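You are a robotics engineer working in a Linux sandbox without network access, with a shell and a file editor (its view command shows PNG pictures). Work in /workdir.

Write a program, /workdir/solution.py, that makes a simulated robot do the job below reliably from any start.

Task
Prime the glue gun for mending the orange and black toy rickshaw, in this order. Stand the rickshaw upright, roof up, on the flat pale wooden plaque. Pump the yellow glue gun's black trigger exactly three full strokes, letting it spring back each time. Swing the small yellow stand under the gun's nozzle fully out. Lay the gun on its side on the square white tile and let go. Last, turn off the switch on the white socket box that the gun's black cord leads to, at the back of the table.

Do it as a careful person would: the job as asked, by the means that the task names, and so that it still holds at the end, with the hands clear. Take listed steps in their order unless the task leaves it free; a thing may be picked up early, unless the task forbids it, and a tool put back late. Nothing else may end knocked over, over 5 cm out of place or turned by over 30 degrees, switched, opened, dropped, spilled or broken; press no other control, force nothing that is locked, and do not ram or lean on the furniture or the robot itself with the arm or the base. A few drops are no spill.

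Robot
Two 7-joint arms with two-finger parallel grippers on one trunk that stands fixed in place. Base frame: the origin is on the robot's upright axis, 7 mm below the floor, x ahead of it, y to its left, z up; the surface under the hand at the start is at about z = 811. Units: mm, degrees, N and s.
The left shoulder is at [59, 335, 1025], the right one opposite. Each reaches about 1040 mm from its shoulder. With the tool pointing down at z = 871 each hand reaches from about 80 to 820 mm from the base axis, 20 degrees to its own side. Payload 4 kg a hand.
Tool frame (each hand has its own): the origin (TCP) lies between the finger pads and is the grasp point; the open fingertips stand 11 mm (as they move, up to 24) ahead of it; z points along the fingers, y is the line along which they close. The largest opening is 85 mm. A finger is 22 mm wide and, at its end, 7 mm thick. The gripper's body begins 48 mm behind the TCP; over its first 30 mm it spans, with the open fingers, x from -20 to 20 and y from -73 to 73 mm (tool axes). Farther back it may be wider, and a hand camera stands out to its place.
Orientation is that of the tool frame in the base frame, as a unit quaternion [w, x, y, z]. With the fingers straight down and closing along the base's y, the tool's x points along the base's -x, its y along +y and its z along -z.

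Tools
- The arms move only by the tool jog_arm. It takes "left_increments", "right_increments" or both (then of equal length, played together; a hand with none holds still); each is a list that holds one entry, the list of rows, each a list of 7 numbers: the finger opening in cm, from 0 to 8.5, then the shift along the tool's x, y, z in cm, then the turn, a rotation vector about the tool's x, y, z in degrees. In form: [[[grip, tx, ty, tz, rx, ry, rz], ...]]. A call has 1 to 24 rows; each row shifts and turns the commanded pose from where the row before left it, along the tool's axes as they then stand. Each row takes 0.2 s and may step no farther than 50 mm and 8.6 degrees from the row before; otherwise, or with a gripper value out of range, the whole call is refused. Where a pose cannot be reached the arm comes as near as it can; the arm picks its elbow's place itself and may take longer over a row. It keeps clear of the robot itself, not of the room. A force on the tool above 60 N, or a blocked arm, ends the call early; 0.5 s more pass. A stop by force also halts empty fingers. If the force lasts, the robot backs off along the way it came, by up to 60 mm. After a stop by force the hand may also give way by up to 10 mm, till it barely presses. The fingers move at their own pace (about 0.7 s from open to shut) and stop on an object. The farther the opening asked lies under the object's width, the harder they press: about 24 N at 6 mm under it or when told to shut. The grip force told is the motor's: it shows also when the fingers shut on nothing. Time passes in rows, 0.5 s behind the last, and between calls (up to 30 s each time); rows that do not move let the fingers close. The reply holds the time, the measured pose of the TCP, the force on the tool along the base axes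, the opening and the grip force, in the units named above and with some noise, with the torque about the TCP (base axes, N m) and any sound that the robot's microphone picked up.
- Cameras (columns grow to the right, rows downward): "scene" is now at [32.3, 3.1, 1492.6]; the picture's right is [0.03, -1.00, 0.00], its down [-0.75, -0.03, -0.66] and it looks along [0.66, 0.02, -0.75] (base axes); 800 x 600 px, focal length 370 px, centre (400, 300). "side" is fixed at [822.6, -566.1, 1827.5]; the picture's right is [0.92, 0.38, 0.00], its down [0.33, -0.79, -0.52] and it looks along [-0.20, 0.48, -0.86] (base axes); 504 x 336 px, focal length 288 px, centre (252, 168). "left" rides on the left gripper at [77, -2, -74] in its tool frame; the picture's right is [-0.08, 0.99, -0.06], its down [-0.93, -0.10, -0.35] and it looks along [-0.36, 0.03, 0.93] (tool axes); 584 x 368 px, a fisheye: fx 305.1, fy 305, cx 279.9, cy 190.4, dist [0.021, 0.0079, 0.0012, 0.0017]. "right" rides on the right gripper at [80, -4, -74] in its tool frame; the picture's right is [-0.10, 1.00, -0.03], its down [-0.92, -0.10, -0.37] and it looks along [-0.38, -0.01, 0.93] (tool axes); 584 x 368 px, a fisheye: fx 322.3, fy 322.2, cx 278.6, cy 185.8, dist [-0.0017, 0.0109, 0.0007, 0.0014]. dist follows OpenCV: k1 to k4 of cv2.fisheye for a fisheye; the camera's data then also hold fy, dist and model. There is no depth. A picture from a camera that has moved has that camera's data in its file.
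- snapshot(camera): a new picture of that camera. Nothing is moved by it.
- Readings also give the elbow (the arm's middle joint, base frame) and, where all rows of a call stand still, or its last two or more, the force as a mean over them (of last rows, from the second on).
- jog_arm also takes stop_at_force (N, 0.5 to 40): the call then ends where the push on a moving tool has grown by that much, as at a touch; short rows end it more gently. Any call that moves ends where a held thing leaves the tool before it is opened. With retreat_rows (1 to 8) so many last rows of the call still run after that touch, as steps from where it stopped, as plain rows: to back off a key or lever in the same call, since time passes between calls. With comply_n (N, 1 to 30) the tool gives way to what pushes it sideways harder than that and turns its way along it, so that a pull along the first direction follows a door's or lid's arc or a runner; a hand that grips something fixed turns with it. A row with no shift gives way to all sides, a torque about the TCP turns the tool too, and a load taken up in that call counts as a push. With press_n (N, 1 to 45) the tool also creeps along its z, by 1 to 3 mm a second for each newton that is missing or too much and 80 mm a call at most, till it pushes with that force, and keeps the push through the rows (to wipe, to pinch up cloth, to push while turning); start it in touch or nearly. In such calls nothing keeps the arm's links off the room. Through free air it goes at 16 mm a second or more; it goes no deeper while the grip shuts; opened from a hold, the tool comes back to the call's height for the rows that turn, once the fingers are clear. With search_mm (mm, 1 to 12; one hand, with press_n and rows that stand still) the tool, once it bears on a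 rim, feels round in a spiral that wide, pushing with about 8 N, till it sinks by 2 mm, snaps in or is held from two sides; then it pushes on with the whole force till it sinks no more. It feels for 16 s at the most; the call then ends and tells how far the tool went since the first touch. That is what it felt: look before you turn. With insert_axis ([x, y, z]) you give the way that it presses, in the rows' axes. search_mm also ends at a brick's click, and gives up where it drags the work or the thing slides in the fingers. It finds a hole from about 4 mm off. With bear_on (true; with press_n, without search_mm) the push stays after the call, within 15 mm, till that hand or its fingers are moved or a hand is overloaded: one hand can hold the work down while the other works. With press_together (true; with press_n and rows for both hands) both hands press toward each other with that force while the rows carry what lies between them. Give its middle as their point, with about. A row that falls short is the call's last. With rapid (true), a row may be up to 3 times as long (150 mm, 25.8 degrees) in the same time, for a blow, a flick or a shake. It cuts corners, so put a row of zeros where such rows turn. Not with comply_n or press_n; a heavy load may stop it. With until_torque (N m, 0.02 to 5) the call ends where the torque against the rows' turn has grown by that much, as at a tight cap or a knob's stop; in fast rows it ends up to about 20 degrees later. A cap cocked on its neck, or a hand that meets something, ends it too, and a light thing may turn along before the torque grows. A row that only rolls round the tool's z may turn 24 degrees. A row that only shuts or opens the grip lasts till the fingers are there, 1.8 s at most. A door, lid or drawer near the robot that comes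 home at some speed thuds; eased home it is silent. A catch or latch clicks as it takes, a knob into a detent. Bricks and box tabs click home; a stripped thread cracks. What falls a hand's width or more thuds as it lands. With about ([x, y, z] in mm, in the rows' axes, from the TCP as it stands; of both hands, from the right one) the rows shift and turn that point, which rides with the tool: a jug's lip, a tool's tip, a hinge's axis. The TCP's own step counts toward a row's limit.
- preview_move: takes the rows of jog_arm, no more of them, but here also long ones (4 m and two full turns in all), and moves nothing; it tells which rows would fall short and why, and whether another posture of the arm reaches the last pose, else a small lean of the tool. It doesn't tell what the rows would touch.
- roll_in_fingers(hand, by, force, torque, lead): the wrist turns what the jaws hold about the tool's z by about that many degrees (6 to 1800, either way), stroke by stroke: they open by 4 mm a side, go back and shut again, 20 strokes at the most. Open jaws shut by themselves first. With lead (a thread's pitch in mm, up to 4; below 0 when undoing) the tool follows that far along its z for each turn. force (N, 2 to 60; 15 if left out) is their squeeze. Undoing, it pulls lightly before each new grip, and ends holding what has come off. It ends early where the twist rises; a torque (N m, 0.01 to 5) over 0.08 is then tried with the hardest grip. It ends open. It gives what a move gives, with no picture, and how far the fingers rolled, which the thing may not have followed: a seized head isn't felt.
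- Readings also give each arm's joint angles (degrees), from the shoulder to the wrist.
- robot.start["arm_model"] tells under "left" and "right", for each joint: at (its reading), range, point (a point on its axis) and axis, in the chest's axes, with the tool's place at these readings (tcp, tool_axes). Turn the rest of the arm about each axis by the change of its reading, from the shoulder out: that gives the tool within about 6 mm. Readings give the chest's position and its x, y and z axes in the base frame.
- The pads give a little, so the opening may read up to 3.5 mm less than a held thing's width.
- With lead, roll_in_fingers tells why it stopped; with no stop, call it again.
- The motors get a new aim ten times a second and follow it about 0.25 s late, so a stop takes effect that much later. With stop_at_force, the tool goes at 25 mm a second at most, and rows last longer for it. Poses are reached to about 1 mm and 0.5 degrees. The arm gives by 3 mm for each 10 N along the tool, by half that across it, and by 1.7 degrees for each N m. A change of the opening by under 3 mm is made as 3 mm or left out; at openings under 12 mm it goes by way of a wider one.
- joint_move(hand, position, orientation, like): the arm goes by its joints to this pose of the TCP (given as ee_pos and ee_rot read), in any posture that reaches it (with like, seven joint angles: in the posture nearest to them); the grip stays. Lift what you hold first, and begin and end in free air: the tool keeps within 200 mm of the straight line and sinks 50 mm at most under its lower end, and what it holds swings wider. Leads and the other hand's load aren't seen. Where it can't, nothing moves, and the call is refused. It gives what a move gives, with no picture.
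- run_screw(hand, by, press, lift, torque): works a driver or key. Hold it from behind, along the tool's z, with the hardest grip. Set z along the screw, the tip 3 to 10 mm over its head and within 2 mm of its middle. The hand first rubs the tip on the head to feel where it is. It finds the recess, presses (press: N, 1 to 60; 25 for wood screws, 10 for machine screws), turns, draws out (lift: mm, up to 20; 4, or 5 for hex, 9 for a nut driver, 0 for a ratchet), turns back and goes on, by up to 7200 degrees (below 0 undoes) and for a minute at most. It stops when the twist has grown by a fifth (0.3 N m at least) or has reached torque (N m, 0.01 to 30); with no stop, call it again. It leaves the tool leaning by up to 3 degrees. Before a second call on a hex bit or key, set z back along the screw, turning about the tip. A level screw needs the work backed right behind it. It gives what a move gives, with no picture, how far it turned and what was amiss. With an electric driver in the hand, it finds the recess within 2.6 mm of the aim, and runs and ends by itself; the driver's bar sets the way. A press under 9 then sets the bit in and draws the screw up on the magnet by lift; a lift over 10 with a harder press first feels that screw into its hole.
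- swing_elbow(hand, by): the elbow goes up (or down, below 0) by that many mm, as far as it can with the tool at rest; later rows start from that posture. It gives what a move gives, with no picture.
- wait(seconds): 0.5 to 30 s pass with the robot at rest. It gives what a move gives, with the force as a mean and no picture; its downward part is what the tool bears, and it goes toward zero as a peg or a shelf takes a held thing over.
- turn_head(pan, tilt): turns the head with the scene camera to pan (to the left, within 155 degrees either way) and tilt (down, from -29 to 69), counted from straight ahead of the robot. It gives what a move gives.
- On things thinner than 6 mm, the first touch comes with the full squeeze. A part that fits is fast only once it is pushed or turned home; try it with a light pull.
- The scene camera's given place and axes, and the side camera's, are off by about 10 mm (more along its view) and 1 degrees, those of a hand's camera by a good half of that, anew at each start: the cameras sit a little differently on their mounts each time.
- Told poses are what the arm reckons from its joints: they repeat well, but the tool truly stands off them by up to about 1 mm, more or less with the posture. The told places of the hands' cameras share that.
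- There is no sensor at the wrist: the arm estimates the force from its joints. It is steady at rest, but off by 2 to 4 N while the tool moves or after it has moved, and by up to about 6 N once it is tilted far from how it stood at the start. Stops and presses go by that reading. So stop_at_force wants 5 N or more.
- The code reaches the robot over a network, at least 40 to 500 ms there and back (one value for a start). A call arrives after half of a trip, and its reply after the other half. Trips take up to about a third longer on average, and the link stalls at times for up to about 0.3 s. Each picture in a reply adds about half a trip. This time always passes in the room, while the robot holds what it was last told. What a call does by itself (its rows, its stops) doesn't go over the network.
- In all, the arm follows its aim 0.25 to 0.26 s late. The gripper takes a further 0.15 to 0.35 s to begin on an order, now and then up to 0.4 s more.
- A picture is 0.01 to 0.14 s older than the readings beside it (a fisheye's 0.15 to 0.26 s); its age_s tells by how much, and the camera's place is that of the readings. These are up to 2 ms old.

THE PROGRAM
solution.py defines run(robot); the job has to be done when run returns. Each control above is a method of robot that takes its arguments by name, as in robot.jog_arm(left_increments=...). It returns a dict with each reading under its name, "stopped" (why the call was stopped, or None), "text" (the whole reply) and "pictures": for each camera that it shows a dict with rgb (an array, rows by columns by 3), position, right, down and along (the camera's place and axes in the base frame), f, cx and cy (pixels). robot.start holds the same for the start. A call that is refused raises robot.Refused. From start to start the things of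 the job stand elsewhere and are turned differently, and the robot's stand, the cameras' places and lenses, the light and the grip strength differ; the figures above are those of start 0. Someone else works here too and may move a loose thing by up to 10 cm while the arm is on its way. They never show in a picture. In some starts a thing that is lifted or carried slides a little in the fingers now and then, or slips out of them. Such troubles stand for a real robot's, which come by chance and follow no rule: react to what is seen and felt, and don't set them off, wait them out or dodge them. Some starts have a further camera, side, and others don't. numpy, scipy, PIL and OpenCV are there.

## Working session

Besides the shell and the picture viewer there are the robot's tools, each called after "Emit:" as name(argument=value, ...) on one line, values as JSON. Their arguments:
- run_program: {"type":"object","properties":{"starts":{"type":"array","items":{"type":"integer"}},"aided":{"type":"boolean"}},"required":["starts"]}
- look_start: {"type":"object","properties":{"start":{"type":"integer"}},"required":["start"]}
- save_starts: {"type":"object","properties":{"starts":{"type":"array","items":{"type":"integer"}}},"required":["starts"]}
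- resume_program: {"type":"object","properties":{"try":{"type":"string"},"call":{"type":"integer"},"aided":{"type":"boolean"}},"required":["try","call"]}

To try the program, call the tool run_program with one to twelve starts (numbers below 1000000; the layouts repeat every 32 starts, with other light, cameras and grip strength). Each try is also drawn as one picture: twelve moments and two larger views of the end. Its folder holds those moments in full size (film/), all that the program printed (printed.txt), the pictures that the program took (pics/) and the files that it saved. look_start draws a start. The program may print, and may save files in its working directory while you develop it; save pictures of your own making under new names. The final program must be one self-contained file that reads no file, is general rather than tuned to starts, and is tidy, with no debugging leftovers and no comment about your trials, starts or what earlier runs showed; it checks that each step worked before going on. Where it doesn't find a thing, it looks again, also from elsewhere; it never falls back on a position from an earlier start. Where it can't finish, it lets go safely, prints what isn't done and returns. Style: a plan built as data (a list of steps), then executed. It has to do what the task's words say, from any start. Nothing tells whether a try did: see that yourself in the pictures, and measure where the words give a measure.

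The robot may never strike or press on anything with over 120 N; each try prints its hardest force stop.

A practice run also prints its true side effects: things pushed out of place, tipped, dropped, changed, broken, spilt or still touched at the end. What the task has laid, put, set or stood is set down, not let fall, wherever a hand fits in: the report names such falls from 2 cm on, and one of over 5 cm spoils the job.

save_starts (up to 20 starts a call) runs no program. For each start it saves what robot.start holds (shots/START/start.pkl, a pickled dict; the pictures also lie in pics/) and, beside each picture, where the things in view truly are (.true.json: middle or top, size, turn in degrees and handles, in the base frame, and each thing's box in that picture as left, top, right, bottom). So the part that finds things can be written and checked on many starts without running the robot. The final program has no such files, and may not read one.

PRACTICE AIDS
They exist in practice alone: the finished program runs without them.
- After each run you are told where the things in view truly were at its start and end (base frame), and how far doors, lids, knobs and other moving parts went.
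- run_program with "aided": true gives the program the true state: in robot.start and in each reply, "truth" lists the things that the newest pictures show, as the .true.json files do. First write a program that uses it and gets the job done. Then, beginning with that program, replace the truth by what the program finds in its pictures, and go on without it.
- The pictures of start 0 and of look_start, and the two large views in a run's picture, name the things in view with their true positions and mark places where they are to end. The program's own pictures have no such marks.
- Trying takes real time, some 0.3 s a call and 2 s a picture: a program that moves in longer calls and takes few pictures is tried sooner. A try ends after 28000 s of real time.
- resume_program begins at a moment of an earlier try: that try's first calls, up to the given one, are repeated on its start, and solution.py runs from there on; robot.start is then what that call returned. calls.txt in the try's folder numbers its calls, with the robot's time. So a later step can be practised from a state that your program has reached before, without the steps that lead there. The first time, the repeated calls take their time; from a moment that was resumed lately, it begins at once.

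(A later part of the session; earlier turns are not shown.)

Emit:
run_program(starts=[0,1,4,7,12,32], aided=true)

```text
start 0: the program ran to its end; ended at 62 s after 37 calls; force stops 0; side effects: the hand isn't clear of socket switch; picture: runs/005_start0/film.png
truly, at the start (base frame, mm): toy rickshaw middle [487.0, 342.0, 843.0], turned -59.0 degrees; wooden plaque middle [352.0, 324.0, 817.0], turned 94.0 degrees; glue gun trigger middle [606.0, 36.0, 833.0], slid to -0.0 (shut 0.0, open 15.0); glue gun stand middle [689.0, 42.0, 843.0], turned to 0.0 degrees (shut 0.0, open 80.0); glue gun middle [620.0, 55.0, 834.0], turned 14.0 degrees; ceramic tile middle [315.0, -137.0, 815.0], turned -40.0 degrees; socket switch middle [973.0, -398.0, 864.0], turned to 10.0 degrees (shut -10.0, open 10.0); rear axle middle [583.0, -174.0, 824.0], turned to 0.0 degrees (shut 0.0, open 360.0); toy truck middle [595.0, -209.0, 838.0], turned -72.0 degrees; toy wheel middle [448.0, 360.0, 820.0], turned -70.0 degrees; front axle middle [606.0, -242.0, 824.0], turned to 0.0 degrees (shut 0.0, open 360.0); glue gun cord middle [621.0, -250.0, 818.0]; red paint jar middle [684.0, 137.0, 831.0], turned -112.0 degrees; yellow paint jar middle [679.0, 104.0, 831.0], turned -144.0 degrees; toy wheel middle [670.0, 249.0, 814.0], turned -84.0 degrees; toy wheel middle [681.0, 268.0, 814.0], turned -59.0 degrees
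truly, at the end (base frame, mm): toy rickshaw middle [487.0, 342.0, 843.0], turned -59.0 degrees; wooden plaque middle [352.0, 324.0, 817.0], turned 94.0 degrees; glue gun trigger middle [606.0, 37.0, 831.0], slid to -0.0 (shut 0.0, open 15.0); glue gun stand middle [690.0, 40.0, 839.0], turned to 0.0 degrees (shut 0.0, open 80.0); glue gun middle [621.0, 55.0, 832.0], turned 11.0 degrees; ceramic tile middle [315.0, -137.0, 815.0], turned -40.0 degrees; socket switch middle [973.0, -398.0, 864.0], turned to 10.0 degrees (shut -10.0, open 10.0); glue gun plug middle [955.0, -317.0, 862.0], turned -84.0 degrees; bead jar middle [1093.0, -434.0, 853.0], turned -106.0 degrees; yellow paint jar middle [679.0, 104.0, 831.0], turned -144.0 degrees; red paint jar middle [684.0, 137.0, 831.0], turned -112.0 degrees; blue paint jar middle [713.0, 113.0, 831.0], turned -154.0 degrees; clay saucer middle [737.0, 25.0, 818.0], turned -80.0 degrees; craft stick middle [1029.0, -232.0, 812.0], turned -69.0 degrees; orange paint jar middle [719.0, 147.0, 831.0], turned -119.0 degrees; green paint jar middle [744.0, 124.0, 831.0], turned -146.0 degrees
truly, parts that move: glue gun trigger slides from 0 (shut) to 15 (open) mm: -0 at the start, -0 to 14.8 on the way, -0 at the end; glue gun stand turns from 0 (shut) to 80 (open) degrees: 0 at the start, 0 to 0 on the way, 0 at the end; socket switch turns from -10 (shut) to 10 (open) degrees: 10 at the start, 8.9 to 10 on the way, 10 at the end; rear axle turns from 0 (shut) to 360 (open) degrees: 0 at the start, 0 to 0 on the way, 0 at the end; front axle turns from 0 (shut) to 360 (open) degrees: 0 at the start, 0 to 0 on the way, 0 at the end
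n [620.0, 54.0, 835.0] 12.0 7 ['heard: click']
  wait t 24.7 w 60.8 23.4 F [0.2, 0.5, 1.2] trig 14.8 stand 0.0 gun [621.0, 54.0, 835.0] 12.0 7 
  wait t 26.5 w 60.8 22.2 F [0.3, 0.4, 1.4] trig 14.8 stand 0.0 gun [621.0, 54.0, 835.0] 12.0 7 
open t 28.0 w 77.5 0.0 F [-1.6, 0.0, 3.0] trig -0.0 stand 0.0 gun [621.0, 54.0, 833.0] 12.0 6 
ramp t 29.6 w 68.0 21.5 F [1.2, 0.9, -1.4] trig 7.6 stand 0.0 gun [618.0, 53.0, 834.0] 11.0 6 
hard t 30.5 w 64.0 21.0 F [0.7, 0.3, -1.7] trig 11.5 stand 0.0 gun [620.0, 53.0, 833.0] 11.0 6 ['heard: click']
  wait t 32.2 w 60.8 19.8 F [0.2, 0.7, 0.2] trig 14.8 stand 0.0 gun [621.0, 53.0, 833.0] 11.0 6 
  wait t 33.9 w 60.8 19.8 F [0.2, 1.1, -0.1] trig 14.8 stand 0.0 gun [621.0, 53.0, 833.0] 11.0 6 
open t 35.4 w 77.2 0.6 F [-1.1, -1.0, 0.1] trig -0.0 stand 0.0 gun [621.0, 55.0, 833.0] 12.0 6 
ramp t 36.8 w 68.8 15.6 F [0.1, -1.5, 1.0] trig 7.1 stand 0.0 gun [618.0, 53.0, 833.0] 12.0 5 
hard t 37.9 w 64.8 17.7 F [0.7, -2.3, 0.9] trig 11.0 stand 0.0 gun [620.0, 53.0, 833.0] 12.0 6 ['heard: click']
  wait t 39.6 w 60.8 23.5 F [0.1, -0.6, 1.4] trig 14.8 stand 0.0 gun [622.0, 54.0, 833.0] 11.0 5 
  wait t 41.3 w 60.8 23.5 F [0.4, -1.0, 1.5] trig 14.8 stand 0.0 gun [622.0, 54.0, 833.0] 11.0 5 
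open t 42.9 w 77.5 0.2 F [-1.5, 0.6, 0.6] trig -0.0 stand 0.0 gun [621.0, 55.0, 832.0] 11.0 5 
 right [ 952.  -398.3  916.4] err [-1.1  0.6  0.8] 0.2 F [0.0, 0.4, 1.9] w 0.0 17.8 t 48.6 reach 707 [-5, 66, 3, 33, -9, 42, 16] 
STOP stopped in row 24 (right hand): the force on the tool changed by as much as was asked; the commanded pose now lies on the row's line, as far along as the tool got
 right [ 952.  -398.3  893.4] err [ 0.8 -0.8  3.8] 0.3 F [-0.1, 2.5, 3.5] w 0.0 17.3 t 54.6 reach 704 [-5, 67, 3, 33, -9, 40, 16] ["stopped in row 24 (right hand): the force on the tool changed by as much as was asked; the commanded pose now lies on the row's line, as far along as the tool got"]
9.9 dz [ 0.76632469 -0.76870542  0.78751571]
 right [ 950.8 -399.3  894.2] err [-0.1  0.2  3.4] 0.4 F [1.8, 2.5, 5.6] w 0.0 17.5 t 55.9 reach 703 [-5, 67, 2, 34, -9, 40, 17] 
9.7
 right [ 948.7 -399.3  894.6] err [1.2 0.2 2.7] 0.6 F [3.5, 2.8, 6.7] w 0.0 17.7 t 57.2 reach 701 [-5, 66, 2, 36, -9, 38, 17] 
9.5
 right [ 947.9 -399.3  894.3] err [1.1 0.1 3.3] 0.4 F [4.6, 2.6, 9.3] w 0.0 17.3 t 58.5 reach 700 [-5, 66, 2, 36, -9, 38, 17] 
9.2
 right [ 947.  -399.4  894.6] err [1.4 0.4 2.9] 0.3 F [6.2, 2.7, 10.4] w 0.0 17.5 t 59.8 reach 699 [-5, 66, 2, 36, -9, 38, 17] 
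8.9

start 1: the program ran to its end; ended at 61 s after 37 calls; force stops 0; side effects: the hand isn't clear of socket switch; picture: runs/005_start1/film.png
truly, at the start (base frame, mm): toy rickshaw middle [497.0, 202.0, 822.0], turned -17.0 degrees; wooden plaque middle [254.0, 268.0, 797.0], turned -2.0 degrees; glue gun trigger middle [592.0, -7.0, 812.0], slid to -0.0 (shut 0.0, open 15.0); glue gun stand middle [674.0, -15.0, 822.0], turned to 0.0 degrees (shut 0.0, open 80.0); glue gun middle [609.0, 9.0, 814.0], turned 4.0 degrees; ceramic tile middle [274.0, 74.0, 794.0], turned 96.0 degrees; socket switch middle [874.0, -495.0, 844.0], turned to 10.0 degrees (shut -10.0, open 10.0); toy wheel middle [456.0, 188.0, 800.0], turned -26.0 degrees; toy wheel middle [692.0, 190.0, 794.0], turned -94.0 degrees; toy wheel middle [706.0, 206.0, 794.0], turned -69.0 degrees; red paint jar middle [686.0, 78.0, 811.0], turned -122.0 degrees; toy wheel middle [716.0, 188.0, 794.0], turned -45.0 degrees; toy truck middle [538.0, -245.0, 817.0], turned -82.0 degrees; yellow paint jar middle [675.0, 46.0, 811.0], turned -154.0 degrees; rear axle middle [533.0, -208.0, 803.0], turned to 0.0 degrees (shut 0.0, open 360.0); orange paint jar middle [721.0, 81.0, 811.0], turned -129.0 degrees
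truly, at the end (base frame, mm): toy rickshaw middle [497.0, 202.0, 822.0], turned -17.0 degrees; wooden plaque middle [254.0, 268.0, 797.0], turned -2.0 degrees; glue gun trigger middle [593.0, -7.0, 811.0], slid to -0.0 (shut 0.0, open 15.0); glue gun stand middle [675.0, -19.0, 819.0], turned to 0.0 degrees (shut 0.0, open 80.0); glue gun middle [611.0, 8.0, 812.0], turned 1.0 degrees; ceramic tile middle [274.0, 74.0, 794.0], turned 96.0 degrees; socket switch middle [874.0, -495.0, 844.0], turned to 10.0 degrees (shut -10.0, open 10.0); glue gun plug middle [872.0, -412.0, 841.0], turned -94.0 degrees; yellow paint jar middle [675.0, 46.0, 811.0], turned -154.0 degrees; bead jar middle [991.0, -548.0, 833.0], turned -76.0 degrees; red paint jar middle [686.0, 78.0, 811.0], turned -122.0 degrees; blue paint jar middle [710.0, 49.0, 811.0], turned -164.0 degrees; clay saucer middle [713.0, -41.0, 798.0], turned -92.0 degrees; orange paint jar middle [721.0, 81.0, 811.0], turned -129.0 degrees; green paint jar middle [742.0, 55.0, 811.0], turned -156.0 degrees; rear axle middle [533.0, -208.0, 803.0], turned to 0.0 degrees (shut 0.0, open 360.0)
truly, parts that move: glue gun trigger slides from 0 (shut) to 15 (open) mm: -0 at the start, -0 to 14.7 on the way, -0 at the end; glue gun stand turns from 0 (shut) to 80 (open) degrees: 0 at the start, 0 to 0 on the way, 0 at the end; socket switch turns from -10 (shut) to 10 (open) degrees: 10 at the start, 9.3 to 10 on the way, 10 at the end; rear axle turns from 0 (shut) to 360 (open) degrees: 0 at the start, 0 to 0 on the way, 0 at the end; front axle turns from 0 (shut) to 360 (open) degrees: 0 at the start, 0 to 0 on the way, 0 at the end
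 F [1.2, -0.1, 0.1] trig 5.3 stand 0.0 gun [610.0, 9.0, 814.0] 3.0 7 
  step 64.0 t 19.0 w 67.6 26.2 F [0.2, 0.2, -2.1] trig 8.4 stand 0.0 gun [610.0, 8.0, 814.0] 3.0 7 
  step 60.0 t 20.4 w 64.0 29.6 F [1.4, -0.3, -3.0] trig 12.3 stand 0.0 gun [610.0, 8.0, 814.0] 3.0 7 ['heard: click']
hard t 21.6 w 61.6 75.3 F [1.1, 0.8, -2.3] trig 14.7 stand 0.0 gun [611.0, 8.0, 814.0] 3.0 7 
  wait t 23.3 w 61.6 74.8 F [1.5, 0.5, -2.7] trig 14.7 stand 0.0 gun [611.0, 8.0, 814.0] 3.0 7 
  wait t 24.9 w 61.6 74.9 F [1.8, 0.8, -2.7] trig 14.7 stand 0.0 gun [611.0, 8.0, 814.0] 3.0 7 
open t 26.9 w 77.2 0.1 F [0.7, 1.0, -0.9] trig -0.0 stand 0.0 gun [611.0, 9.0, 814.0] 3.0 7 
ramp t 28.5 w 66.0 50.9 F [0.4, 0.6, -2.6] trig 9.7 stand 0.0 gun [608.0, 9.0, 814.0] 3.0 6 ['heard: click']
hard t 29.8 w 60.8 74.9 F [1.0, 0.6, -0.8] trig 14.7 stand 0.0 gun [611.0, 9.0, 814.0] 3.0 7 
  wait t 31.5 w 60.8 75.0 F [0.9, 0.4, -0.4] trig 14.7 stand 0.0 gun [611.0, 9.0, 814.0] 3.0 7 
  wait t 33.1 w 60.8 75.4 F [1.3, 0.9, 1.3] trig 14.7 stand 0.0 gun [611.0, 9.0, 813.0] 3.0 6 
open t 34.5 w 77.2 0.6 F [0.0, 0.1, 0.7] trig -0.0 stand 0.0 gun [611.0, 9.0, 813.0] 2.0 6 
ramp t 35.9 w 66.4 37.0 F [0.2, 0.5, -0.4] trig 9.5 stand 0.0 gun [608.0, 8.0, 813.0] 2.0 6 ['heard: click']
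hard t 37.4 w 61.2 74.9 F [0.3, -0.3, 2.3] trig 14.7 stand 0.0 gun [611.0, 8.0, 813.0] 2.0 6 
  wait t 39.0 w 61.2 75.6 F [1.0, -0.3, 3.9] trig 14.7 stand 0.0 gun [611.0, 8.0, 813.0] 2.0 6 
  wait t 40.7 w 61.2 75.1 F [0.3, -0.1, 3.9] trig 14.7 stand 0.0 gun [611.0, 8.0, 812.0] 2.0 6 
open t 42.2 w 76.4 0.4 F [-0.9, -1.0, 0.2] trig -0.0 stand 0.0 gun [611.0, 8.0, 812.0] 1.0 6 
 right [ 853.1 -494.8  896.4] err [ 0.4 -1.3  0.4] 0.4 F [1.0, -1.2, 0.7] w 0.0 57.5 t 48.1 reach 625 [-24, 55, -19, 64, 10, 24, 7] 
 right [ 853.1 -494.8  873.4] err [ 0.2 -0.2  2.4] 0.4 F [0.6, -1.1, 2.7] w 0.0 57.7 t 54.4 reach 621 [-24, 56, -19, 65, 10, 22, 7] 
9.9 dz [ 0.16155459 -0.2007196  -0.57569035]
 right [ 851.3 -494.9  872.8] err [2.  0.1 2.9] 0.4 F [3.1, -1.5, 5.5] w 0.0 57.5 t 55.7 reach 619 [-24, 56, -19, 65, 10, 22, 7] 
9.7
 right [ 851.3 -494.7  872.7] err [ 1.8 -0.1  2.9] 0.7 F [5.6, -1.6, 7.1] w 0.0 58.1 t 57.0 reach 619 [-24, 56, -19, 65, 10, 21, 7] 
9.6
 right [ 851.1 -494.7  872.6] err [ 1.8 -0.1  3.1] 0.3 F [9.0, -1.1, 8.8] w 0.0 58.3 t 58.2 reach 619 [-24, 56, -19, 65, 10, 22, 7] 
9.5
 right [ 850.9 -494.7  872.7] err [ 1.2 -0.   3.2] 0.2 F [10.9, -0.9, 11.3] w 0.0 57.7 t 59.4 reach 619 [-24, 56, -19, 65, 10, 22, 7] 
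9.3

start 4: the program ran to its end; ended at 56 s after 37 calls; force stops 0; side effects: none; picture: runs/005_start4/film.png
truly, at the start (base frame, mm): toy rickshaw middle [558.0, 476.0, 762.0], turned 89.0 degrees; wooden plaque middle [346.0, 307.0, 739.0], turned 89.0 degrees; glue gun trigger middle [632.0, -6.0, 753.0], slid to -0.0 (shut 0.0, open 14.0); glue gun stand middle [708.0, -17.0, 762.0], turned to 0.0 degrees (shut 0.0, open 80.0); glue gun middle [649.0, 8.0, 754.0], turned 1.0 degrees; ceramic tile middle [326.0, -189.0, 736.0], turned -173.0 degrees; socket switch middle [874.0, -469.0, 782.0], turned to 10.0 degrees (shut -10.0, open 10.0); toy truck middle [573.0, -224.0, 757.0], turned -84.0 degrees; glue gun cord middle [554.0, -249.0, 739.0]; front axle middle [576.0, -255.0, 744.0], turned to 0.0 degrees (shut 0.0, open 360.0); clay pot middle [582.0, -360.0, 766.0], turned -96.0 degrees; rear axle middle [570.0, -189.0, 744.0], turned to 0.0 degrees (shut 0.0, open 360.0); toy wheel middle [734.0, 173.0, 736.0], turned -96.0 degrees; red paint jar middle [723.0, 70.0, 751.0], turned -124.0 degrees; yellow paint jar middle [712.0, 40.0, 751.0], turned -156.0 degrees; toy wheel middle [747.0, 188.0, 736.0], turned -71.0 degrees
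truly, at the end (base frame, mm): toy rickshaw middle [558.0, 476.0, 762.0], turned 89.0 degrees; wooden plaque middle [346.0, 307.0, 739.0], turned 89.0 degrees; glue gun trigger middle [633.0, -5.0, 751.0], slid to -0.0 (shut 0.0, open 14.0); glue gun stand middle [709.0, -19.0, 758.0], turned to 0.0 degrees (shut 0.0, open 80.0); glue gun middle [650.0, 8.0, 752.0], turned -1.0 degrees; ceramic tile middle [326.0, -189.0, 736.0], turned -173.0 degrees; socket switch middle [874.0, -469.0, 782.0], turned to 10.0 degrees (shut -10.0, open 10.0); glue gun plug middle [875.0, -393.0, 779.0], turned -96.0 degrees; yellow paint jar middle [712.0, 40.0, 751.0], turned -156.0 degrees; bead jar middle [1010.0, -494.0, 772.0], turned -61.0 degrees; red paint jar middle [723.0, 70.0, 751.0], turned -124.0 degrees; blue paint jar middle [744.0, 42.0, 751.0], turned -166.0 degrees; clay saucer middle [751.0, -42.0, 739.0], turned -93.0 degrees; orange paint jar middle [756.0, 71.0, 751.0], turned -131.0 degrees; green paint jar middle [774.0, 46.0, 751.0], turned -158.0 degrees; rear axle middle [570.0, -189.0, 744.0], turned to 0.0 degrees (shut 0.0, open 360.0)
truly, parts that move: glue gun trigger slides from 0 (shut) to 14 (open) mm: -0 at the start, -0 to 13.6 on the way, -0 at the end; glue gun stand turns from 0 (shut) to 80 (open) degrees: 0 at the start, 0 to 0 on the way, 0 at the end; socket switch turns from -10 (shut) to 10 (open) degrees: 10 at the start, 9.5 to 10 on the way, 10 at the end; front axle turns from 0 (shut) to 360 (open) degrees: 0 at the start, 0 to 0 on the way, 0 at the end; rear axle turns from 0 (shut) to 360 (open) degrees: 0 at the start, 0 to 0 on the way, 0 at the end
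and 0.0 gun [649.0, 8.0, 754.0] 1.0 7 
  step 59.4 t 18.0 w 63.2 17.6 F [-0.4, -3.4, 0.6] trig 7.0 stand 0.0 gun [648.0, 8.0, 754.0] 1.0 7 
  step 55.6 t 19.5 w 59.2 17.9 F [-0.5, -2.5, -2.3] trig 10.9 stand 0.0 gun [649.0, 8.0, 755.0] 1.0 7 ['heard: click']
hard t 20.7 w 56.4 52.1 F [-0.6, -1.9, -1.1] trig 13.6 stand 0.0 gun [651.0, 8.0, 754.0] 1.0 7 
  wait t 22.2 w 56.4 52.2 F [-1.4, -1.6, 0.2] trig 13.6 stand 0.0 gun [650.0, 8.0, 754.0] 1.0 7 
  wait t 23.8 w 56.4 52.4 F [0.8, -0.8, 0.8] trig 13.6 stand 0.0 gun [650.0, 8.0, 754.0] 1.0 7 
open t 25.2 w 70.8 0.9 F [-2.5, -2.8, 1.6] trig -0.0 stand 0.0 gun [650.0, 8.0, 754.0] 0.0 6 
ramp t 26.6 w 60.4 24.6 F [1.2, -3.1, 0.8] trig 9.5 stand 0.0 gun [648.0, 8.0, 754.0] 0.0 6 ['heard: click']
hard t 27.6 w 56.0 52.1 F [-2.3, -1.1, 1.4] trig 13.6 stand 0.0 gun [650.0, 8.0, 753.0] 0.0 6 
  wait t 29.2 w 56.0 52.2 F [0.2, -2.4, 0.0] trig 13.6 stand 0.0 gun [650.0, 8.0, 753.0] 0.0 6 
  wait t 30.7 w 56.0 51.8 F [0.9, -2.4, 0.8] trig 13.6 stand 0.0 gun [650.0, 8.0, 753.0] 0.0 6 
open t 32.1 w 71.2 0.3 F [-2.4, -0.9, 1.9] trig -0.0 stand 0.0 gun [650.0, 8.0, 753.0] -1.0 6 
ramp t 33.4 w 62.0 24.7 F [-1.3, -2.4, 1.4] trig 7.8 stand 0.0 gun [647.0, 7.0, 752.0] -1.0 5 
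hard t 34.2 w 56.0 50.4 F [0.0, -3.4, 3.7] trig 7.8 stand 0.0 gun [647.0, 7.0, 752.0] -1.0 5 ['heard: click']
  wait t 35.8 w 56.0 52.8 F [-0.6, -2.1, 4.5] trig 13.6 stand 0.0 gun [650.0, 8.0, 752.0] -1.0 5 
  wait t 37.3 w 56.0 52.9 F [-0.8, -1.5, 5.3] trig 13.6 stand 0.0 gun [650.0, 8.0, 752.0] -1.0 5 
open t 38.7 w 71.2 0.6 F [-1.1, -1.7, 0.3] trig -0.0 stand 0.0 gun [650.0, 8.0, 752.0] -1.0 5 
 right [ 854.2 -468.8  833.8] err [ 0.4 -0.5  0.4] 0.3 F [0.4, -1.0, 1.9] w 0.0 42.8 t 44.5 reach 612 [-24, 60, -23, 67, 25, 18, -9] 
 right [ 854.2 -468.8  810.8] err [-0.1 -0.8  1. ] 0.4 F [1.1, -1.2, 1.7] w 0.0 42.6 t 50.0 reach 610 [-23, 61, -21, 68, 26, 14, -10] 
10.0 dz [-0.0568085  -0.806502   -2.04746186]
 right [ 852.1 -469.4  808.8] err [ 0.8 -0.3  2. ] 0.5 F [2.8, -0.3, 6.6] w 0.0 42.3 t 51.1 reach 608 [-23, 61, -20, 68, 26, 14, -10] 
9.9
 right [ 850.9 -469.5  807.8] err [ 1.5 -0.3  3. ] 0.6 F [5.6, 0.5, 7.1] w 0.0 42.7 t 52.3 reach 607 [-24, 62, -22, 68, 26, 14, -10] 
9.7
 right [ 850.4 -469.6  807.8] err [ 1.7 -0.   3. ] 0.4 F [5.0, -0.3, 9.8] w 0.0 42.6 t 53.5 reach 607 [-23, 61, -21, 68, 26, 14, -10] 
9.6
 right [ 850.1 -469.4  807.8] err [ 2.  -0.1  3. ] 0.5 F [7.2, -0.3, 10.4] w 0.0 42.4 t 54.6 reach 606 [-23, 61, -21, 68, 26, 14, -10] 
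9.5

start 7: the program ran to its end; ended at 61 s after 37 calls; force stops 0; side effects: the hand isn't clear of socket switch; picture: runs/005_start7/film.png
truly, at the start (base frame, mm): toy rickshaw middle [577.0, 361.0, 754.0], turned -70.0 degrees; wooden plaque middle [344.0, 249.0, 730.0], turned 32.0 degrees; glue gun trigger middle [598.0, -5.0, 744.0], slid to -0.0 (shut 0.0, open 13.0); glue gun stand middle [673.0, -12.0, 753.0], turned to 0.0 degrees (shut 0.0, open 80.0); glue gun middle [614.0, 10.0, 746.0], turned 3.0 degrees; ceramic tile middle [309.0, -8.0, 728.0], turned 79.0 degrees; socket switch middle [854.0, -449.0, 773.0], turned to 10.0 degrees (shut -10.0, open 10.0); toy truck middle [549.0, -221.0, 749.0], turned -82.0 degrees; rear axle middle [544.0, -187.0, 736.0], turned to 0.0 degrees (shut 0.0, open 360.0); toy wheel middle [545.0, 383.0, 733.0], turned -76.0 degrees; front axle middle [554.0, -251.0, 736.0], turned to 0.0 degrees (shut 0.0, open 360.0); glue gun cord middle [541.0, -251.0, 731.0]; clay pot middle [564.0, -354.0, 758.0], turned -94.0 degrees; toy wheel middle [690.0, 174.0, 728.0], turned -94.0 degrees; toy wheel middle [703.0, 189.0, 728.0], turned -69.0 degrees; toy wheel middle [712.0, 172.0, 728.0], turned -44.0 degrees
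truly, at the end (base frame, mm): toy rickshaw middle [577.0, 361.0, 754.0], turned -70.0 degrees; wooden plaque middle [344.0, 249.0, 730.0], turned 32.0 degrees; glue gun trigger middle [599.0, -6.0, 744.0], slid to -0.0 (shut 0.0, open 13.0); glue gun stand middle [673.0, -20.0, 752.0], turned to 0.0 degrees (shut 0.0, open 80.0); glue gun middle [616.0, 7.0, 745.0], turned -1.0 degrees; ceramic tile middle [309.0, -8.0, 728.0], turned 79.0 degrees; socket switch middle [854.0, -449.0, 773.0], turned to 10.0 degrees (shut -10.0, open 10.0); glue gun plug middle [852.0, -374.0, 770.0], turned -94.0 degrees; bead jar middle [925.0, -500.0, 763.0], turned -76.0 degrees; yellow paint jar middle [675.0, 44.0, 743.0], turned -154.0 degrees; clay saucer middle [693.0, -34.0, 731.0], turned -94.0 degrees; red paint jar middle [684.0, 73.0, 743.0], turned -122.0 degrees; blue paint jar middle [706.0, 46.0, 743.0], turned -164.0 degrees; orange paint jar middle [716.0, 75.0, 743.0], turned -129.0 degrees; green paint jar middle [735.0, 51.0, 743.0], turned -156.0 degrees; rear axle middle [544.0, -187.0, 736.0], turned to 0.0 degrees (shut 0.0, open 360.0)
truly, parts that move: glue gun trigger slides from 0 (shut) to 13 (open) mm: -0 at the start, -0 to 13.4 on the way, -0 at the end; glue gun stand turns from 0 (shut) to 80 (open) degrees: 0 at the start, 0 to 0 on the way, 0 at the end; socket switch turns from -10 (shut) to 10 (open) degrees: 10 at the start, 9.3 to 10 on the way, 10 at the end; rear axle turns from 0 (shut) to 360 (open) degrees: 0 at the start, 0 to 0 on the way, 0 at the end; front axle turns from 0 (shut) to 360 (open) degrees: 0 at the start, 0 to 0 on the way, 0 at the end
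w 64.6 12.4 F [4.7, -0.7, -0.4] trig 4.4 stand 0.0 gun [614.0, 9.0, 746.0] 3.0 7 
  step 58.2 t 19.8 w 60.8 16.4 F [4.3, 1.0, -0.8] trig 8.3 stand 0.0 gun [615.0, 10.0, 747.0] 3.0 7 ['heard: click']
  step 54.5 t 21.2 w 57.9 16.8 F [3.5, -0.3, -0.5] trig 11.3 stand 0.0 gun [614.0, 9.0, 747.0] 3.0 7 
hard t 23.2 w 55.7 79.9 F [2.8, 1.3, 0.9] trig 13.4 stand 0.0 gun [616.0, 9.0, 746.0] 3.0 7 
  wait t 24.9 w 55.7 79.6 F [0.2, -1.0, -1.2] trig 13.4 stand 0.0 gun [615.0, 9.0, 746.0] 3.0 7 
  wait t 26.5 w 55.7 79.8 F [0.2, 0.1, 0.5] trig 13.4 stand 0.0 gun [615.0, 9.0, 746.0] 3.0 7 
open t 28.5 w 69.4 0.1 F [1.4, 1.6, 0.0] trig -0.0 stand 0.0 gun [615.0, 10.0, 746.0] 2.0 7 
ramp t 29.9 w 58.2 22.8 F [2.4, -0.2, 1.7] trig 10.5 stand 0.0 gun [613.0, 9.0, 745.0] 1.0 6 ['heard: click']
hard t 31.2 w 55.7 80.4 F [2.0, -0.2, -0.8] trig 13.4 stand 0.0 gun [615.0, 8.0, 746.0] 1.0 7 
  wait t 32.8 w 55.7 80.5 F [1.8, 0.2, -1.1] trig 13.4 stand 0.0 gun [615.0, 8.0, 746.0] 1.0 7 
  wait t 34.5 w 55.7 80.3 F [1.6, 0.1, -0.9] trig 13.4 stand 0.0 gun [615.0, 8.0, 746.0] 1.0 7 
open t 36.0 w 70.1 0.4 F [0.9, -0.1, 1.3] trig -0.0 stand 0.0 gun [615.0, 8.0, 746.0] 0.0 7 
ramp t 37.5 w 58.2 21.8 F [1.9, 1.1, 2.6] trig 10.2 stand 0.0 gun [614.0, 7.0, 745.0] -1.0 6 ['heard: click']
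hard t 38.9 w 55.0 79.6 F [2.5, -0.5, 3.6] trig 13.4 stand 0.0 gun [616.0, 7.0, 746.0] -1.0 7 
  wait t 40.5 w 55.0 79.6 F [2.1, 0.0, 4.3] trig 13.4 stand 0.0 gun [616.0, 7.0, 746.0] -1.0 7 
  wait t 42.2 w 55.0 79.3 F [1.9, 0.4, 4.4] trig 13.4 stand 0.0 gun [616.0, 7.0, 746.0] -1.0 7 
open t 43.7 w 69.4 0.0 F [1.4, -0.5, 0.7] trig -0.0 stand 0.0 gun [616.0, 7.0, 745.0] -1.0 6 
 right [ 834.4 -448.9  824.7] err [ 0.  -0.  -0.1] 0.4 F [2.8, -2.7, 1.1] w 0.0 51.3 t 49.3 reach 587 [-18, 56, -12, 74, 2, 11, 9] 
 right [ 834.4 -448.9  801.7] err [1.7 0.3 2. ] 0.4 F [1.1, 0.4, 2.3] w 0.0 51.2 t 55.0 reach 586 [-18, 58, -12, 74, 2, 9, 9] 
9.9 dz [ 1.70901419  0.28695823 -1.04788766]
 right [ 834.1 -448.5  800.7] err [ 1.8 -0.1  2.9] 0.5 F [2.9, 0.2, 4.9] w 0.0 51.2 t 56.2 reach 586 [-18, 58, -12, 74, 2, 8, 9] 
9.8
 right [ 833.9 -448.5  800.6] err [ 1.9 -0.2  3. ] 0.5 F [5.9, 0.4, 6.4] w 0.0 51.2 t 57.4 reach 586 [-18, 58, -12, 75, 2, 8, 9] 
9.7
 right [ 833.8 -448.6  800.6] err [1.8 0.1 3. ] 0.6 F [8.1, 0.9, 8.7] w 0.0 51.4 t 58.7 reach 586 [-18, 58, -12, 75, 2, 8, 9] 
9.5
 right [ 833.6 -448.4  800.6] err [ 1.7 -0.3  2.6] 0.7 F [10.4, -0.1, 10.4] w 0.0 60.9 t 60.0 reach 586 [-18, 58, -12, 75, 2, 8, 9] 
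9.3

start 12: the program ran to its end; ended at 58 s after 34 calls; force stops 0; side effects: none; picture: runs/005_start12/film.png
truly, at the start (base frame, mm): toy rickshaw middle [559.0, 555.0, 798.0], turned -98.0 degrees; wooden plaque middle [401.0, 201.0, 773.0], turned -117.0 degrees; glue gun trigger middle [674.0, 36.0, 788.0], slid to -0.0 (shut 0.0, open 14.0); glue gun stand middle [753.0, 33.0, 797.0], turned to 0.0 degrees (shut 0.0, open 80.0); glue gun middle [690.0, 52.0, 790.0], turned 7.0 degrees; ceramic tile middle [398.0, -18.0, 771.0], turned -147.0 degrees; socket switch middle [972.0, -411.0, 818.0], turned to 10.0 degrees (shut -10.0, open 10.0); toy truck middle [637.0, -193.0, 792.0], turned -78.0 degrees; rear axle middle [630.0, -158.0, 779.0], turned to 0.0 degrees (shut 0.0, open 360.0); glue gun cord middle [627.0, -227.0, 774.0]; front axle middle [644.0, -225.0, 779.0], turned to 0.0 degrees (shut 0.0, open 360.0); clay pot middle [662.0, -332.0, 802.0], turned -90.0 degrees; toy wheel middle [758.0, 230.0, 770.0], turned -90.0 degrees
truly, at the end (base frame, mm): toy rickshaw middle [559.0, 555.0, 798.0], turned -98.0 degrees; wooden plaque middle [401.0, 201.0, 773.0], turned -117.0 degrees; glue gun trigger middle [676.0, 36.0, 785.0], slid to -0.0 (shut 0.0, open 14.0); glue gun stand middle [755.0, 33.0, 791.0], turned to 0.0 degrees (shut 0.0, open 80.0); glue gun middle [692.0, 52.0, 786.0], turned 7.0 degrees; ceramic tile middle [398.0, -18.0, 771.0], turned -147.0 degrees; socket switch middle [971.0, -411.0, 818.0], turned to -10.0 degrees (shut -10.0, open 10.0); glue gun plug middle [965.0, -333.0, 815.0], turned -90.0 degrees; bead jar middle [1063.0, -467.0, 808.0], turned -125.0 degrees; yellow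 paint jar middle [750.0, 92.0, 786.0], turned -150.0 degrees; red paint jar middle [758.0, 123.0, 786.0], turned -118.0 degrees; blue paint jar middle [783.0, 97.0, 786.0], turned -160.0 degrees; orange paint jar middle [792.0, 128.0, 786.0], turned -125.0 degrees; clay saucer middle [815.0, 12.0, 774.0], turned -89.0 degrees; green paint jar middle [813.0, 104.0, 786.0], turned -152.0 degrees; rear axle middle [630.0, -158.0, 779.0], turned to 0.0 degrees (shut 0.0, open 360.0)
truly, parts that move: glue gun trigger slides from 0 (shut) to 14 (open) mm: -0 at the start, -0 to 14 on the way, -0 at the end; glue gun stand turns from 0 (shut) to 80 (open) degrees: 0 at the start, 0 to 0 on the way, 0 at the end; socket switch turns from -10 (shut) to 10 (open) degrees: 10 at the start, -10 to 10 on the way, -10 at the end; rear axle turns from 0 (shut) to 360 (open) degrees: 0 at the start, 0 to 0 on the way, 0 at the end; front axle turns from 0 (shut) to 360 (open) degrees: 0 at the start, 0 to 0 on the way, 0 at the end
k 0.9461883408071748 [0.0, 14.0]
down t 14.1 w 85.2 0.0 F [-1.8, -0.2, 1.5] trig -0.0 stand 0.0 gun [690.0, 52.0, 790.0] 7.0 7 
near t 15.2 w 73.2 0.1 F [-2.1, -0.5, 1.2] trig -0.0 stand 0.0 gun [692.0, 52.0, 790.0] 7.0 7 
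  step 69.0 t 16.6 w 69.2 9.5 F [-3.2, -0.7, 1.3] trig 3.0 stand 0.0 gun [692.0, 53.0, 789.0] 8.0 7 
  step 65.1 t 18.0 w 66.8 17.2 F [-2.2, -1.3, 0.6] trig 5.3 stand 0.0 gun [690.0, 52.0, 789.0] 8.0 7 
  step 61.1 t 19.6 w 64.0 16.3 F [-2.4, -1.5, -1.2] trig 8.4 stand 0.0 gun [690.0, 53.0, 789.0] 8.0 6 ['heard: click']
  step 57.2 t 21.0 w 59.5 16.6 F [-2.2, -1.7, -0.2] trig 12.6 stand 0.0 gun [690.0, 53.0, 789.0] 8.0 7 
hard t 22.1 w 58.0 50.4 F [-2.7, -1.6, -0.1] trig 14.0 stand 0.0 gun [691.0, 53.0, 789.0] 8.0 6 
  wait t 23.8 w 58.0 51.1 F [-1.1, -1.7, -1.0] trig 14.0 stand 0.0 gun [691.0, 53.0, 789.0] 8.0 6 
  wait t 25.5 w 58.0 50.3 F [-1.6, -1.3, -0.3] trig 14.0 stand 0.0 gun [691.0, 53.0, 789.0] 8.0 6 
open t 26.9 w 72.8 0.1 F [-3.1, -1.8, -1.6] trig -0.0 stand 0.0 gun [692.0, 52.0, 789.0] 8.0 6 
ramp t 28.5 w 62.8 35.8 F [-1.5, -0.7, -0.9] trig 9.7 stand 0.0 gun [689.0, 52.0, 788.0] 8.0 6 ['heard: click']
hard t 29.7 w 58.5 50.5 F [-1.9, -1.7, -1.0] trig 14.0 stand 0.0 gun [691.0, 52.0, 788.0] 8.0 6 
  wait t 31.4 w 58.5 50.1 F [-2.0, -1.2, 0.1] trig 14.0 stand 0.0 gun [691.0, 53.0, 788.0] 8.0 6 
  wait t 33.1 w 58.5 50.5 F [-1.8, -1.7, -0.2] trig 14.0 stand 0.0 gun [692.0, 52.0, 788.0] 8.0 6 
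open t 34.6 w 73.5 0.0 F [-2.5, -1.2, 1.0] trig 14.0 stand 0.0 gun [692.0, 52.0, 788.0] 8.0 6 
ramp t 36.1 w 63.5 24.3 F [-2.3, 0.2, 0.6] trig 9.1 stand 0.0 gun [689.0, 53.0, 787.0] 9.0 5 ['heard: click']
hard t 36.9 w 58.5 49.2 F [-1.8, -1.7, 3.1] trig 14.0 stand 0.0 gun [692.0, 53.0, 786.0] 9.0 4 
  wait t 38.6 w 58.5 51.0 F [-1.8, -1.4, 3.7] trig 14.0 stand 0.0 gun [692.0, 53.0, 786.0] 9.0 4 
  wait t 40.3 w 58.5 50.9 F [-1.8, -1.4, 3.7] trig 14.0 stand 0.0 gun [692.0, 53.0, 786.0] 9.0 4 
open t 41.8 w 72.8 0.0 F [-2.4, -0.9, 0.7] trig -0.0 stand 0.0 gun [692.0, 52.0, 786.0] 7.0 4 
 right [ 951.8 -411.   870.1] err [-0.5 -1.1  0.6] 0.4 F [0.8, -1.7, -0.2] w 0.0 30.5 t 48.5 reach 702 [-8, 69, -6, 35, 1, 37, 7] 
 right [ 951.8 -411.   847.1] err [ 1.8 -0.6  1.2] 0.2 F [-0.4, -0.9, 3.4] w 0.0 41.1 t 54.2 reach 699 [-8, 70, -6, 35, 1, 35, 8] 
9.3 dz [ 1.84705053 -0.6        -1.77904873]
 right [ 951.6 -411.6  845.3] err [-0.4  0.2 -1. ] 0.5 F [0.8, -0.4, 1.0] w 0.0 40.9 t 55.6 reach 699 [-9, 71, -6, 35, 1, 35, 8] ['heard: click']
-10.0

start 32: the program ran to its end; ended at 68 s after 34 calls; force stops 0; side effects: none; picture: runs/005_start32/film.png
truly, at the start (base frame, mm): toy rickshaw middle [488.0, 342.0, 843.0], turned -59.0 degrees; wooden plaque middle [352.0, 324.0, 817.0], turned 94.0 degrees; glue gun trigger middle [606.0, 36.0, 833.0], slid to -0.0 (shut 0.0, open 15.0); glue gun stand middle [689.0, 42.0, 843.0], turned to 0.0 degrees (shut 0.0, open 80.0); glue gun middle [620.0, 55.0, 834.0], turned 14.0 degrees; ceramic tile middle [315.0, -137.0, 815.0], turned -40.0 degrees; socket switch middle [973.0, -398.0, 864.0], turned to 10.0 degrees (shut -10.0, open 10.0); toy wheel middle [448.0, 360.0, 820.0], turned -69.0 degrees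; red paint jar middle [684.0, 137.0, 831.0], turned -112.0 degrees; yellow paint jar middle [679.0, 104.0, 831.0], turned -144.0 degrees; toy wheel middle [670.0, 249.0, 814.0], turned -84.0 degrees; rear axle middle [583.0, -174.0, 824.0], turned to 0.0 degrees (shut 0.0, open 360.0); toy wheel middle [681.0, 268.0, 814.0], turned -59.0 degrees; toy truck middle [595.0, -209.0, 838.0], turned -72.0 degrees; toy wheel middle [695.0, 251.0, 814.0], turned -34.0 degrees; orange paint jar middle [719.0, 147.0, 831.0], turned -119.0 degrees
truly, at the end (base frame, mm): toy rickshaw middle [488.0, 342.0, 843.0], turned -59.0 degrees; wooden plaque middle [352.0, 324.0, 817.0], turned 94.0 degrees; glue gun trigger middle [607.0, 35.0, 831.0], slid to -0.0 (shut 0.0, open 15.0); glue gun stand middle [690.0, 36.0, 838.0], turned to 0.0 degrees (shut 0.0, open 80.0); glue gun middle [622.0, 53.0, 832.0], turned 10.0 degrees; ceramic tile middle [315.0, -137.0, 815.0], turned -40.0 degrees; socket switch middle [971.0, -398.0, 864.0], turned to -10.0 degrees (shut -10.0, open 10.0); glue gun plug middle [955.0, -317.0, 862.0], turned -84.0 degrees; bead jar middle [1093.0, -434.0, 853.0], turned -106.0 degrees; yellow paint jar middle [679.0, 104.0, 831.0], turned -144.0 degrees; red paint jar middle [684.0, 137.0, 831.0], turned -112.0 degrees; blue paint jar middle [713.0, 113.0, 831.0], turned -154.0 degrees; clay saucer middle [741.0, 26.0, 818.0], turned -79.0 degrees; orange paint jar middle [719.0, 147.0, 831.0], turned -119.0 degrees; craft stick middle [1029.0, -232.0, 812.0], turned -69.0 degrees; green paint jar middle [744.0, 124.0, 831.0], turned -146.0 degrees
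truly, parts that move: glue gun trigger slides from 0 (shut) to 15 (open) mm: -0 at the start, -0 to 14.8 on the way, -0 at the end; glue gun stand turns from 0 (shut) to 80 (open) degrees: 0 at the start, 0 to 0 on the way, 0 at the end; socket switch turns from -10 (shut) to 10 (open) degrees: 10 at the start, -10 to 10 on the way, -10 at the end; rear axle turns from 0 (shut) to 360 (open) degrees: 0 at the start, 0 to 0 on the way, 0 at the end; front axle turns from 0 (shut) to 360 (open) degrees: 0 at the start, 0 to 0 on the way, 0 at the end
k 1.0 [0.0, 15.0]
down t 16.2 w 85.2 0.0 F [-0.7, 0.4, 0.8] trig -0.0 stand 0.0 gun [620.0, 55.0, 834.0] 14.0 7 
near t 17.7 w 77.1 0.0 F [-0.7, 0.3, 0.8] trig -0.0 stand 0.0 gun [621.0, 55.0, 834.0] 13.0 7 
  step 72.9 t 19.4 w 74.4 11.4 F [0.3, 1.1, 0.5] trig 2.1 stand 0.0 gun [621.0, 54.0, 834.0] 13.0 7 
  step 68.8 t 21.1 w 71.1 16.6 F [0.4, -0.4, 0.6] trig 5.0 stand 0.0 gun [620.0, 54.0, 834.0] 13.0 7 
  step 64.6 t 23.2 w 67.2 21.8 F [-0.4, -0.8, 0.8] trig 8.9 stand 0.0 gun [620.0, 54.0, 834.0] 13.0 6 ['heard: click']
  step 60.5 t 24.8 w 63.6 26.3 F [0.5, -0.3, -2.2] trig 12.4 stand 0.0 gun [620.0, 54.0, 834.0] 13.0 7 
hard t 26.4 w 61.2 67.9 F [0.9, -0.4, -0.3] trig 14.8 stand 0.0 gun [621.0, 54.0, 834.0] 13.0 6 
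  wait t 28.3 w 61.2 67.5 F [-0.1, -1.3, -1.0] trig 14.8 stand 0.0 gun [621.0, 54.0, 834.0] 13.0 6 
  wait t 30.2 w 61.2 68.0 F [-0.5, 0.2, -1.0] trig 14.8 stand 0.0 gun [621.0, 54.0, 834.0] 13.0 6 
open t 31.9 w 77.7 0.5 F [-1.0, -0.6, 0.9] trig -0.0 stand 0.0 gun [621.0, 54.0, 833.0] 12.0 6 
ramp t 34.4 w 63.3 38.1 F [0.1, -0.4, -2.5] trig 12.5 stand 0.0 gun [620.0, 53.0, 834.0] 11.0 6 ['heard: click']
hard t 36.0 w 60.9 67.0 F [-0.3, -0.3, -2.7] trig 14.8 stand 0.0 gun [621.0, 53.0, 833.0] 11.0 6 
  wait t 38.0 w 60.9 66.8 F [-0.1, -0.7, -2.3] trig 14.8 stand 0.0 gun [621.0, 53.0, 833.0] 11.0 6 
  wait t 39.9 w 60.9 66.6 F [-0.3, -0.7, -1.6] trig 14.8 stand 0.0 gun [621.0, 53.0, 833.0] 11.0 6 
open t 41.6 w 77.7 0.3 F [-0.9, -0.8, 0.9] trig -0.0 stand 0.0 gun [622.0, 53.0, 833.0] 11.0 6 
ramp t 43.2 w 66.9 36.5 F [0.1, -0.8, 2.2] trig 9.0 stand 0.0 gun [619.0, 51.0, 832.0] 10.0 5 ['heard: click']
hard t 44.9 w 61.2 66.6 F [-0.6, -0.7, 3.9] trig 14.8 stand 0.0 gun [622.0, 52.0, 832.0] 10.0 5 
  wait t 46.8 w 61.2 66.9 F [-0.1, -1.0, 3.3] trig 14.8 stand 0.0 gun [622.0, 52.0, 832.0] 10.0 5 
  wait t 48.8 w 61.2 65.9 F [0.2, -1.2, 3.1] trig 14.8 stand 0.0 gun [622.0, 52.0, 832.0] 10.0 5 
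open t 50.5 w 76.8 0.2 F [-1.6, -1.2, 0.4] trig -0.0 stand 0.0 gun [622.0, 53.0, 832.0] 10.0 5 
 right [ 952.  -398.3  916.4] err [-0.   1.7  0.2] 0.4 F [-0.4, 0.6, -0.4] w 0.0 53.7 t 57.7 reach 707 [-1, 66, 17, 33, -26, 43, 22] 
 right [ 952.  -398.3  893.4] err [0.3 0.6 1.9] 0.0 F [0.2, 0.1, 0.9] w 0.0 53.8 t 64.0 reach 704 [-1, 67, 17, 34, -26, 41, 23] 
9.6 dz [ 0.26632469  0.63129458 -1.11248429]
 right [ 950.3 -397.9  892.3] err [-0.  -1.2  0.7] 0.1 F [-0.3, 0.6, -0.3] w 0.0 53.5 t 66.4 reach 702 [-2, 67, 17, 35, -26, 41, 23] ['heard: click']
-10.0
```

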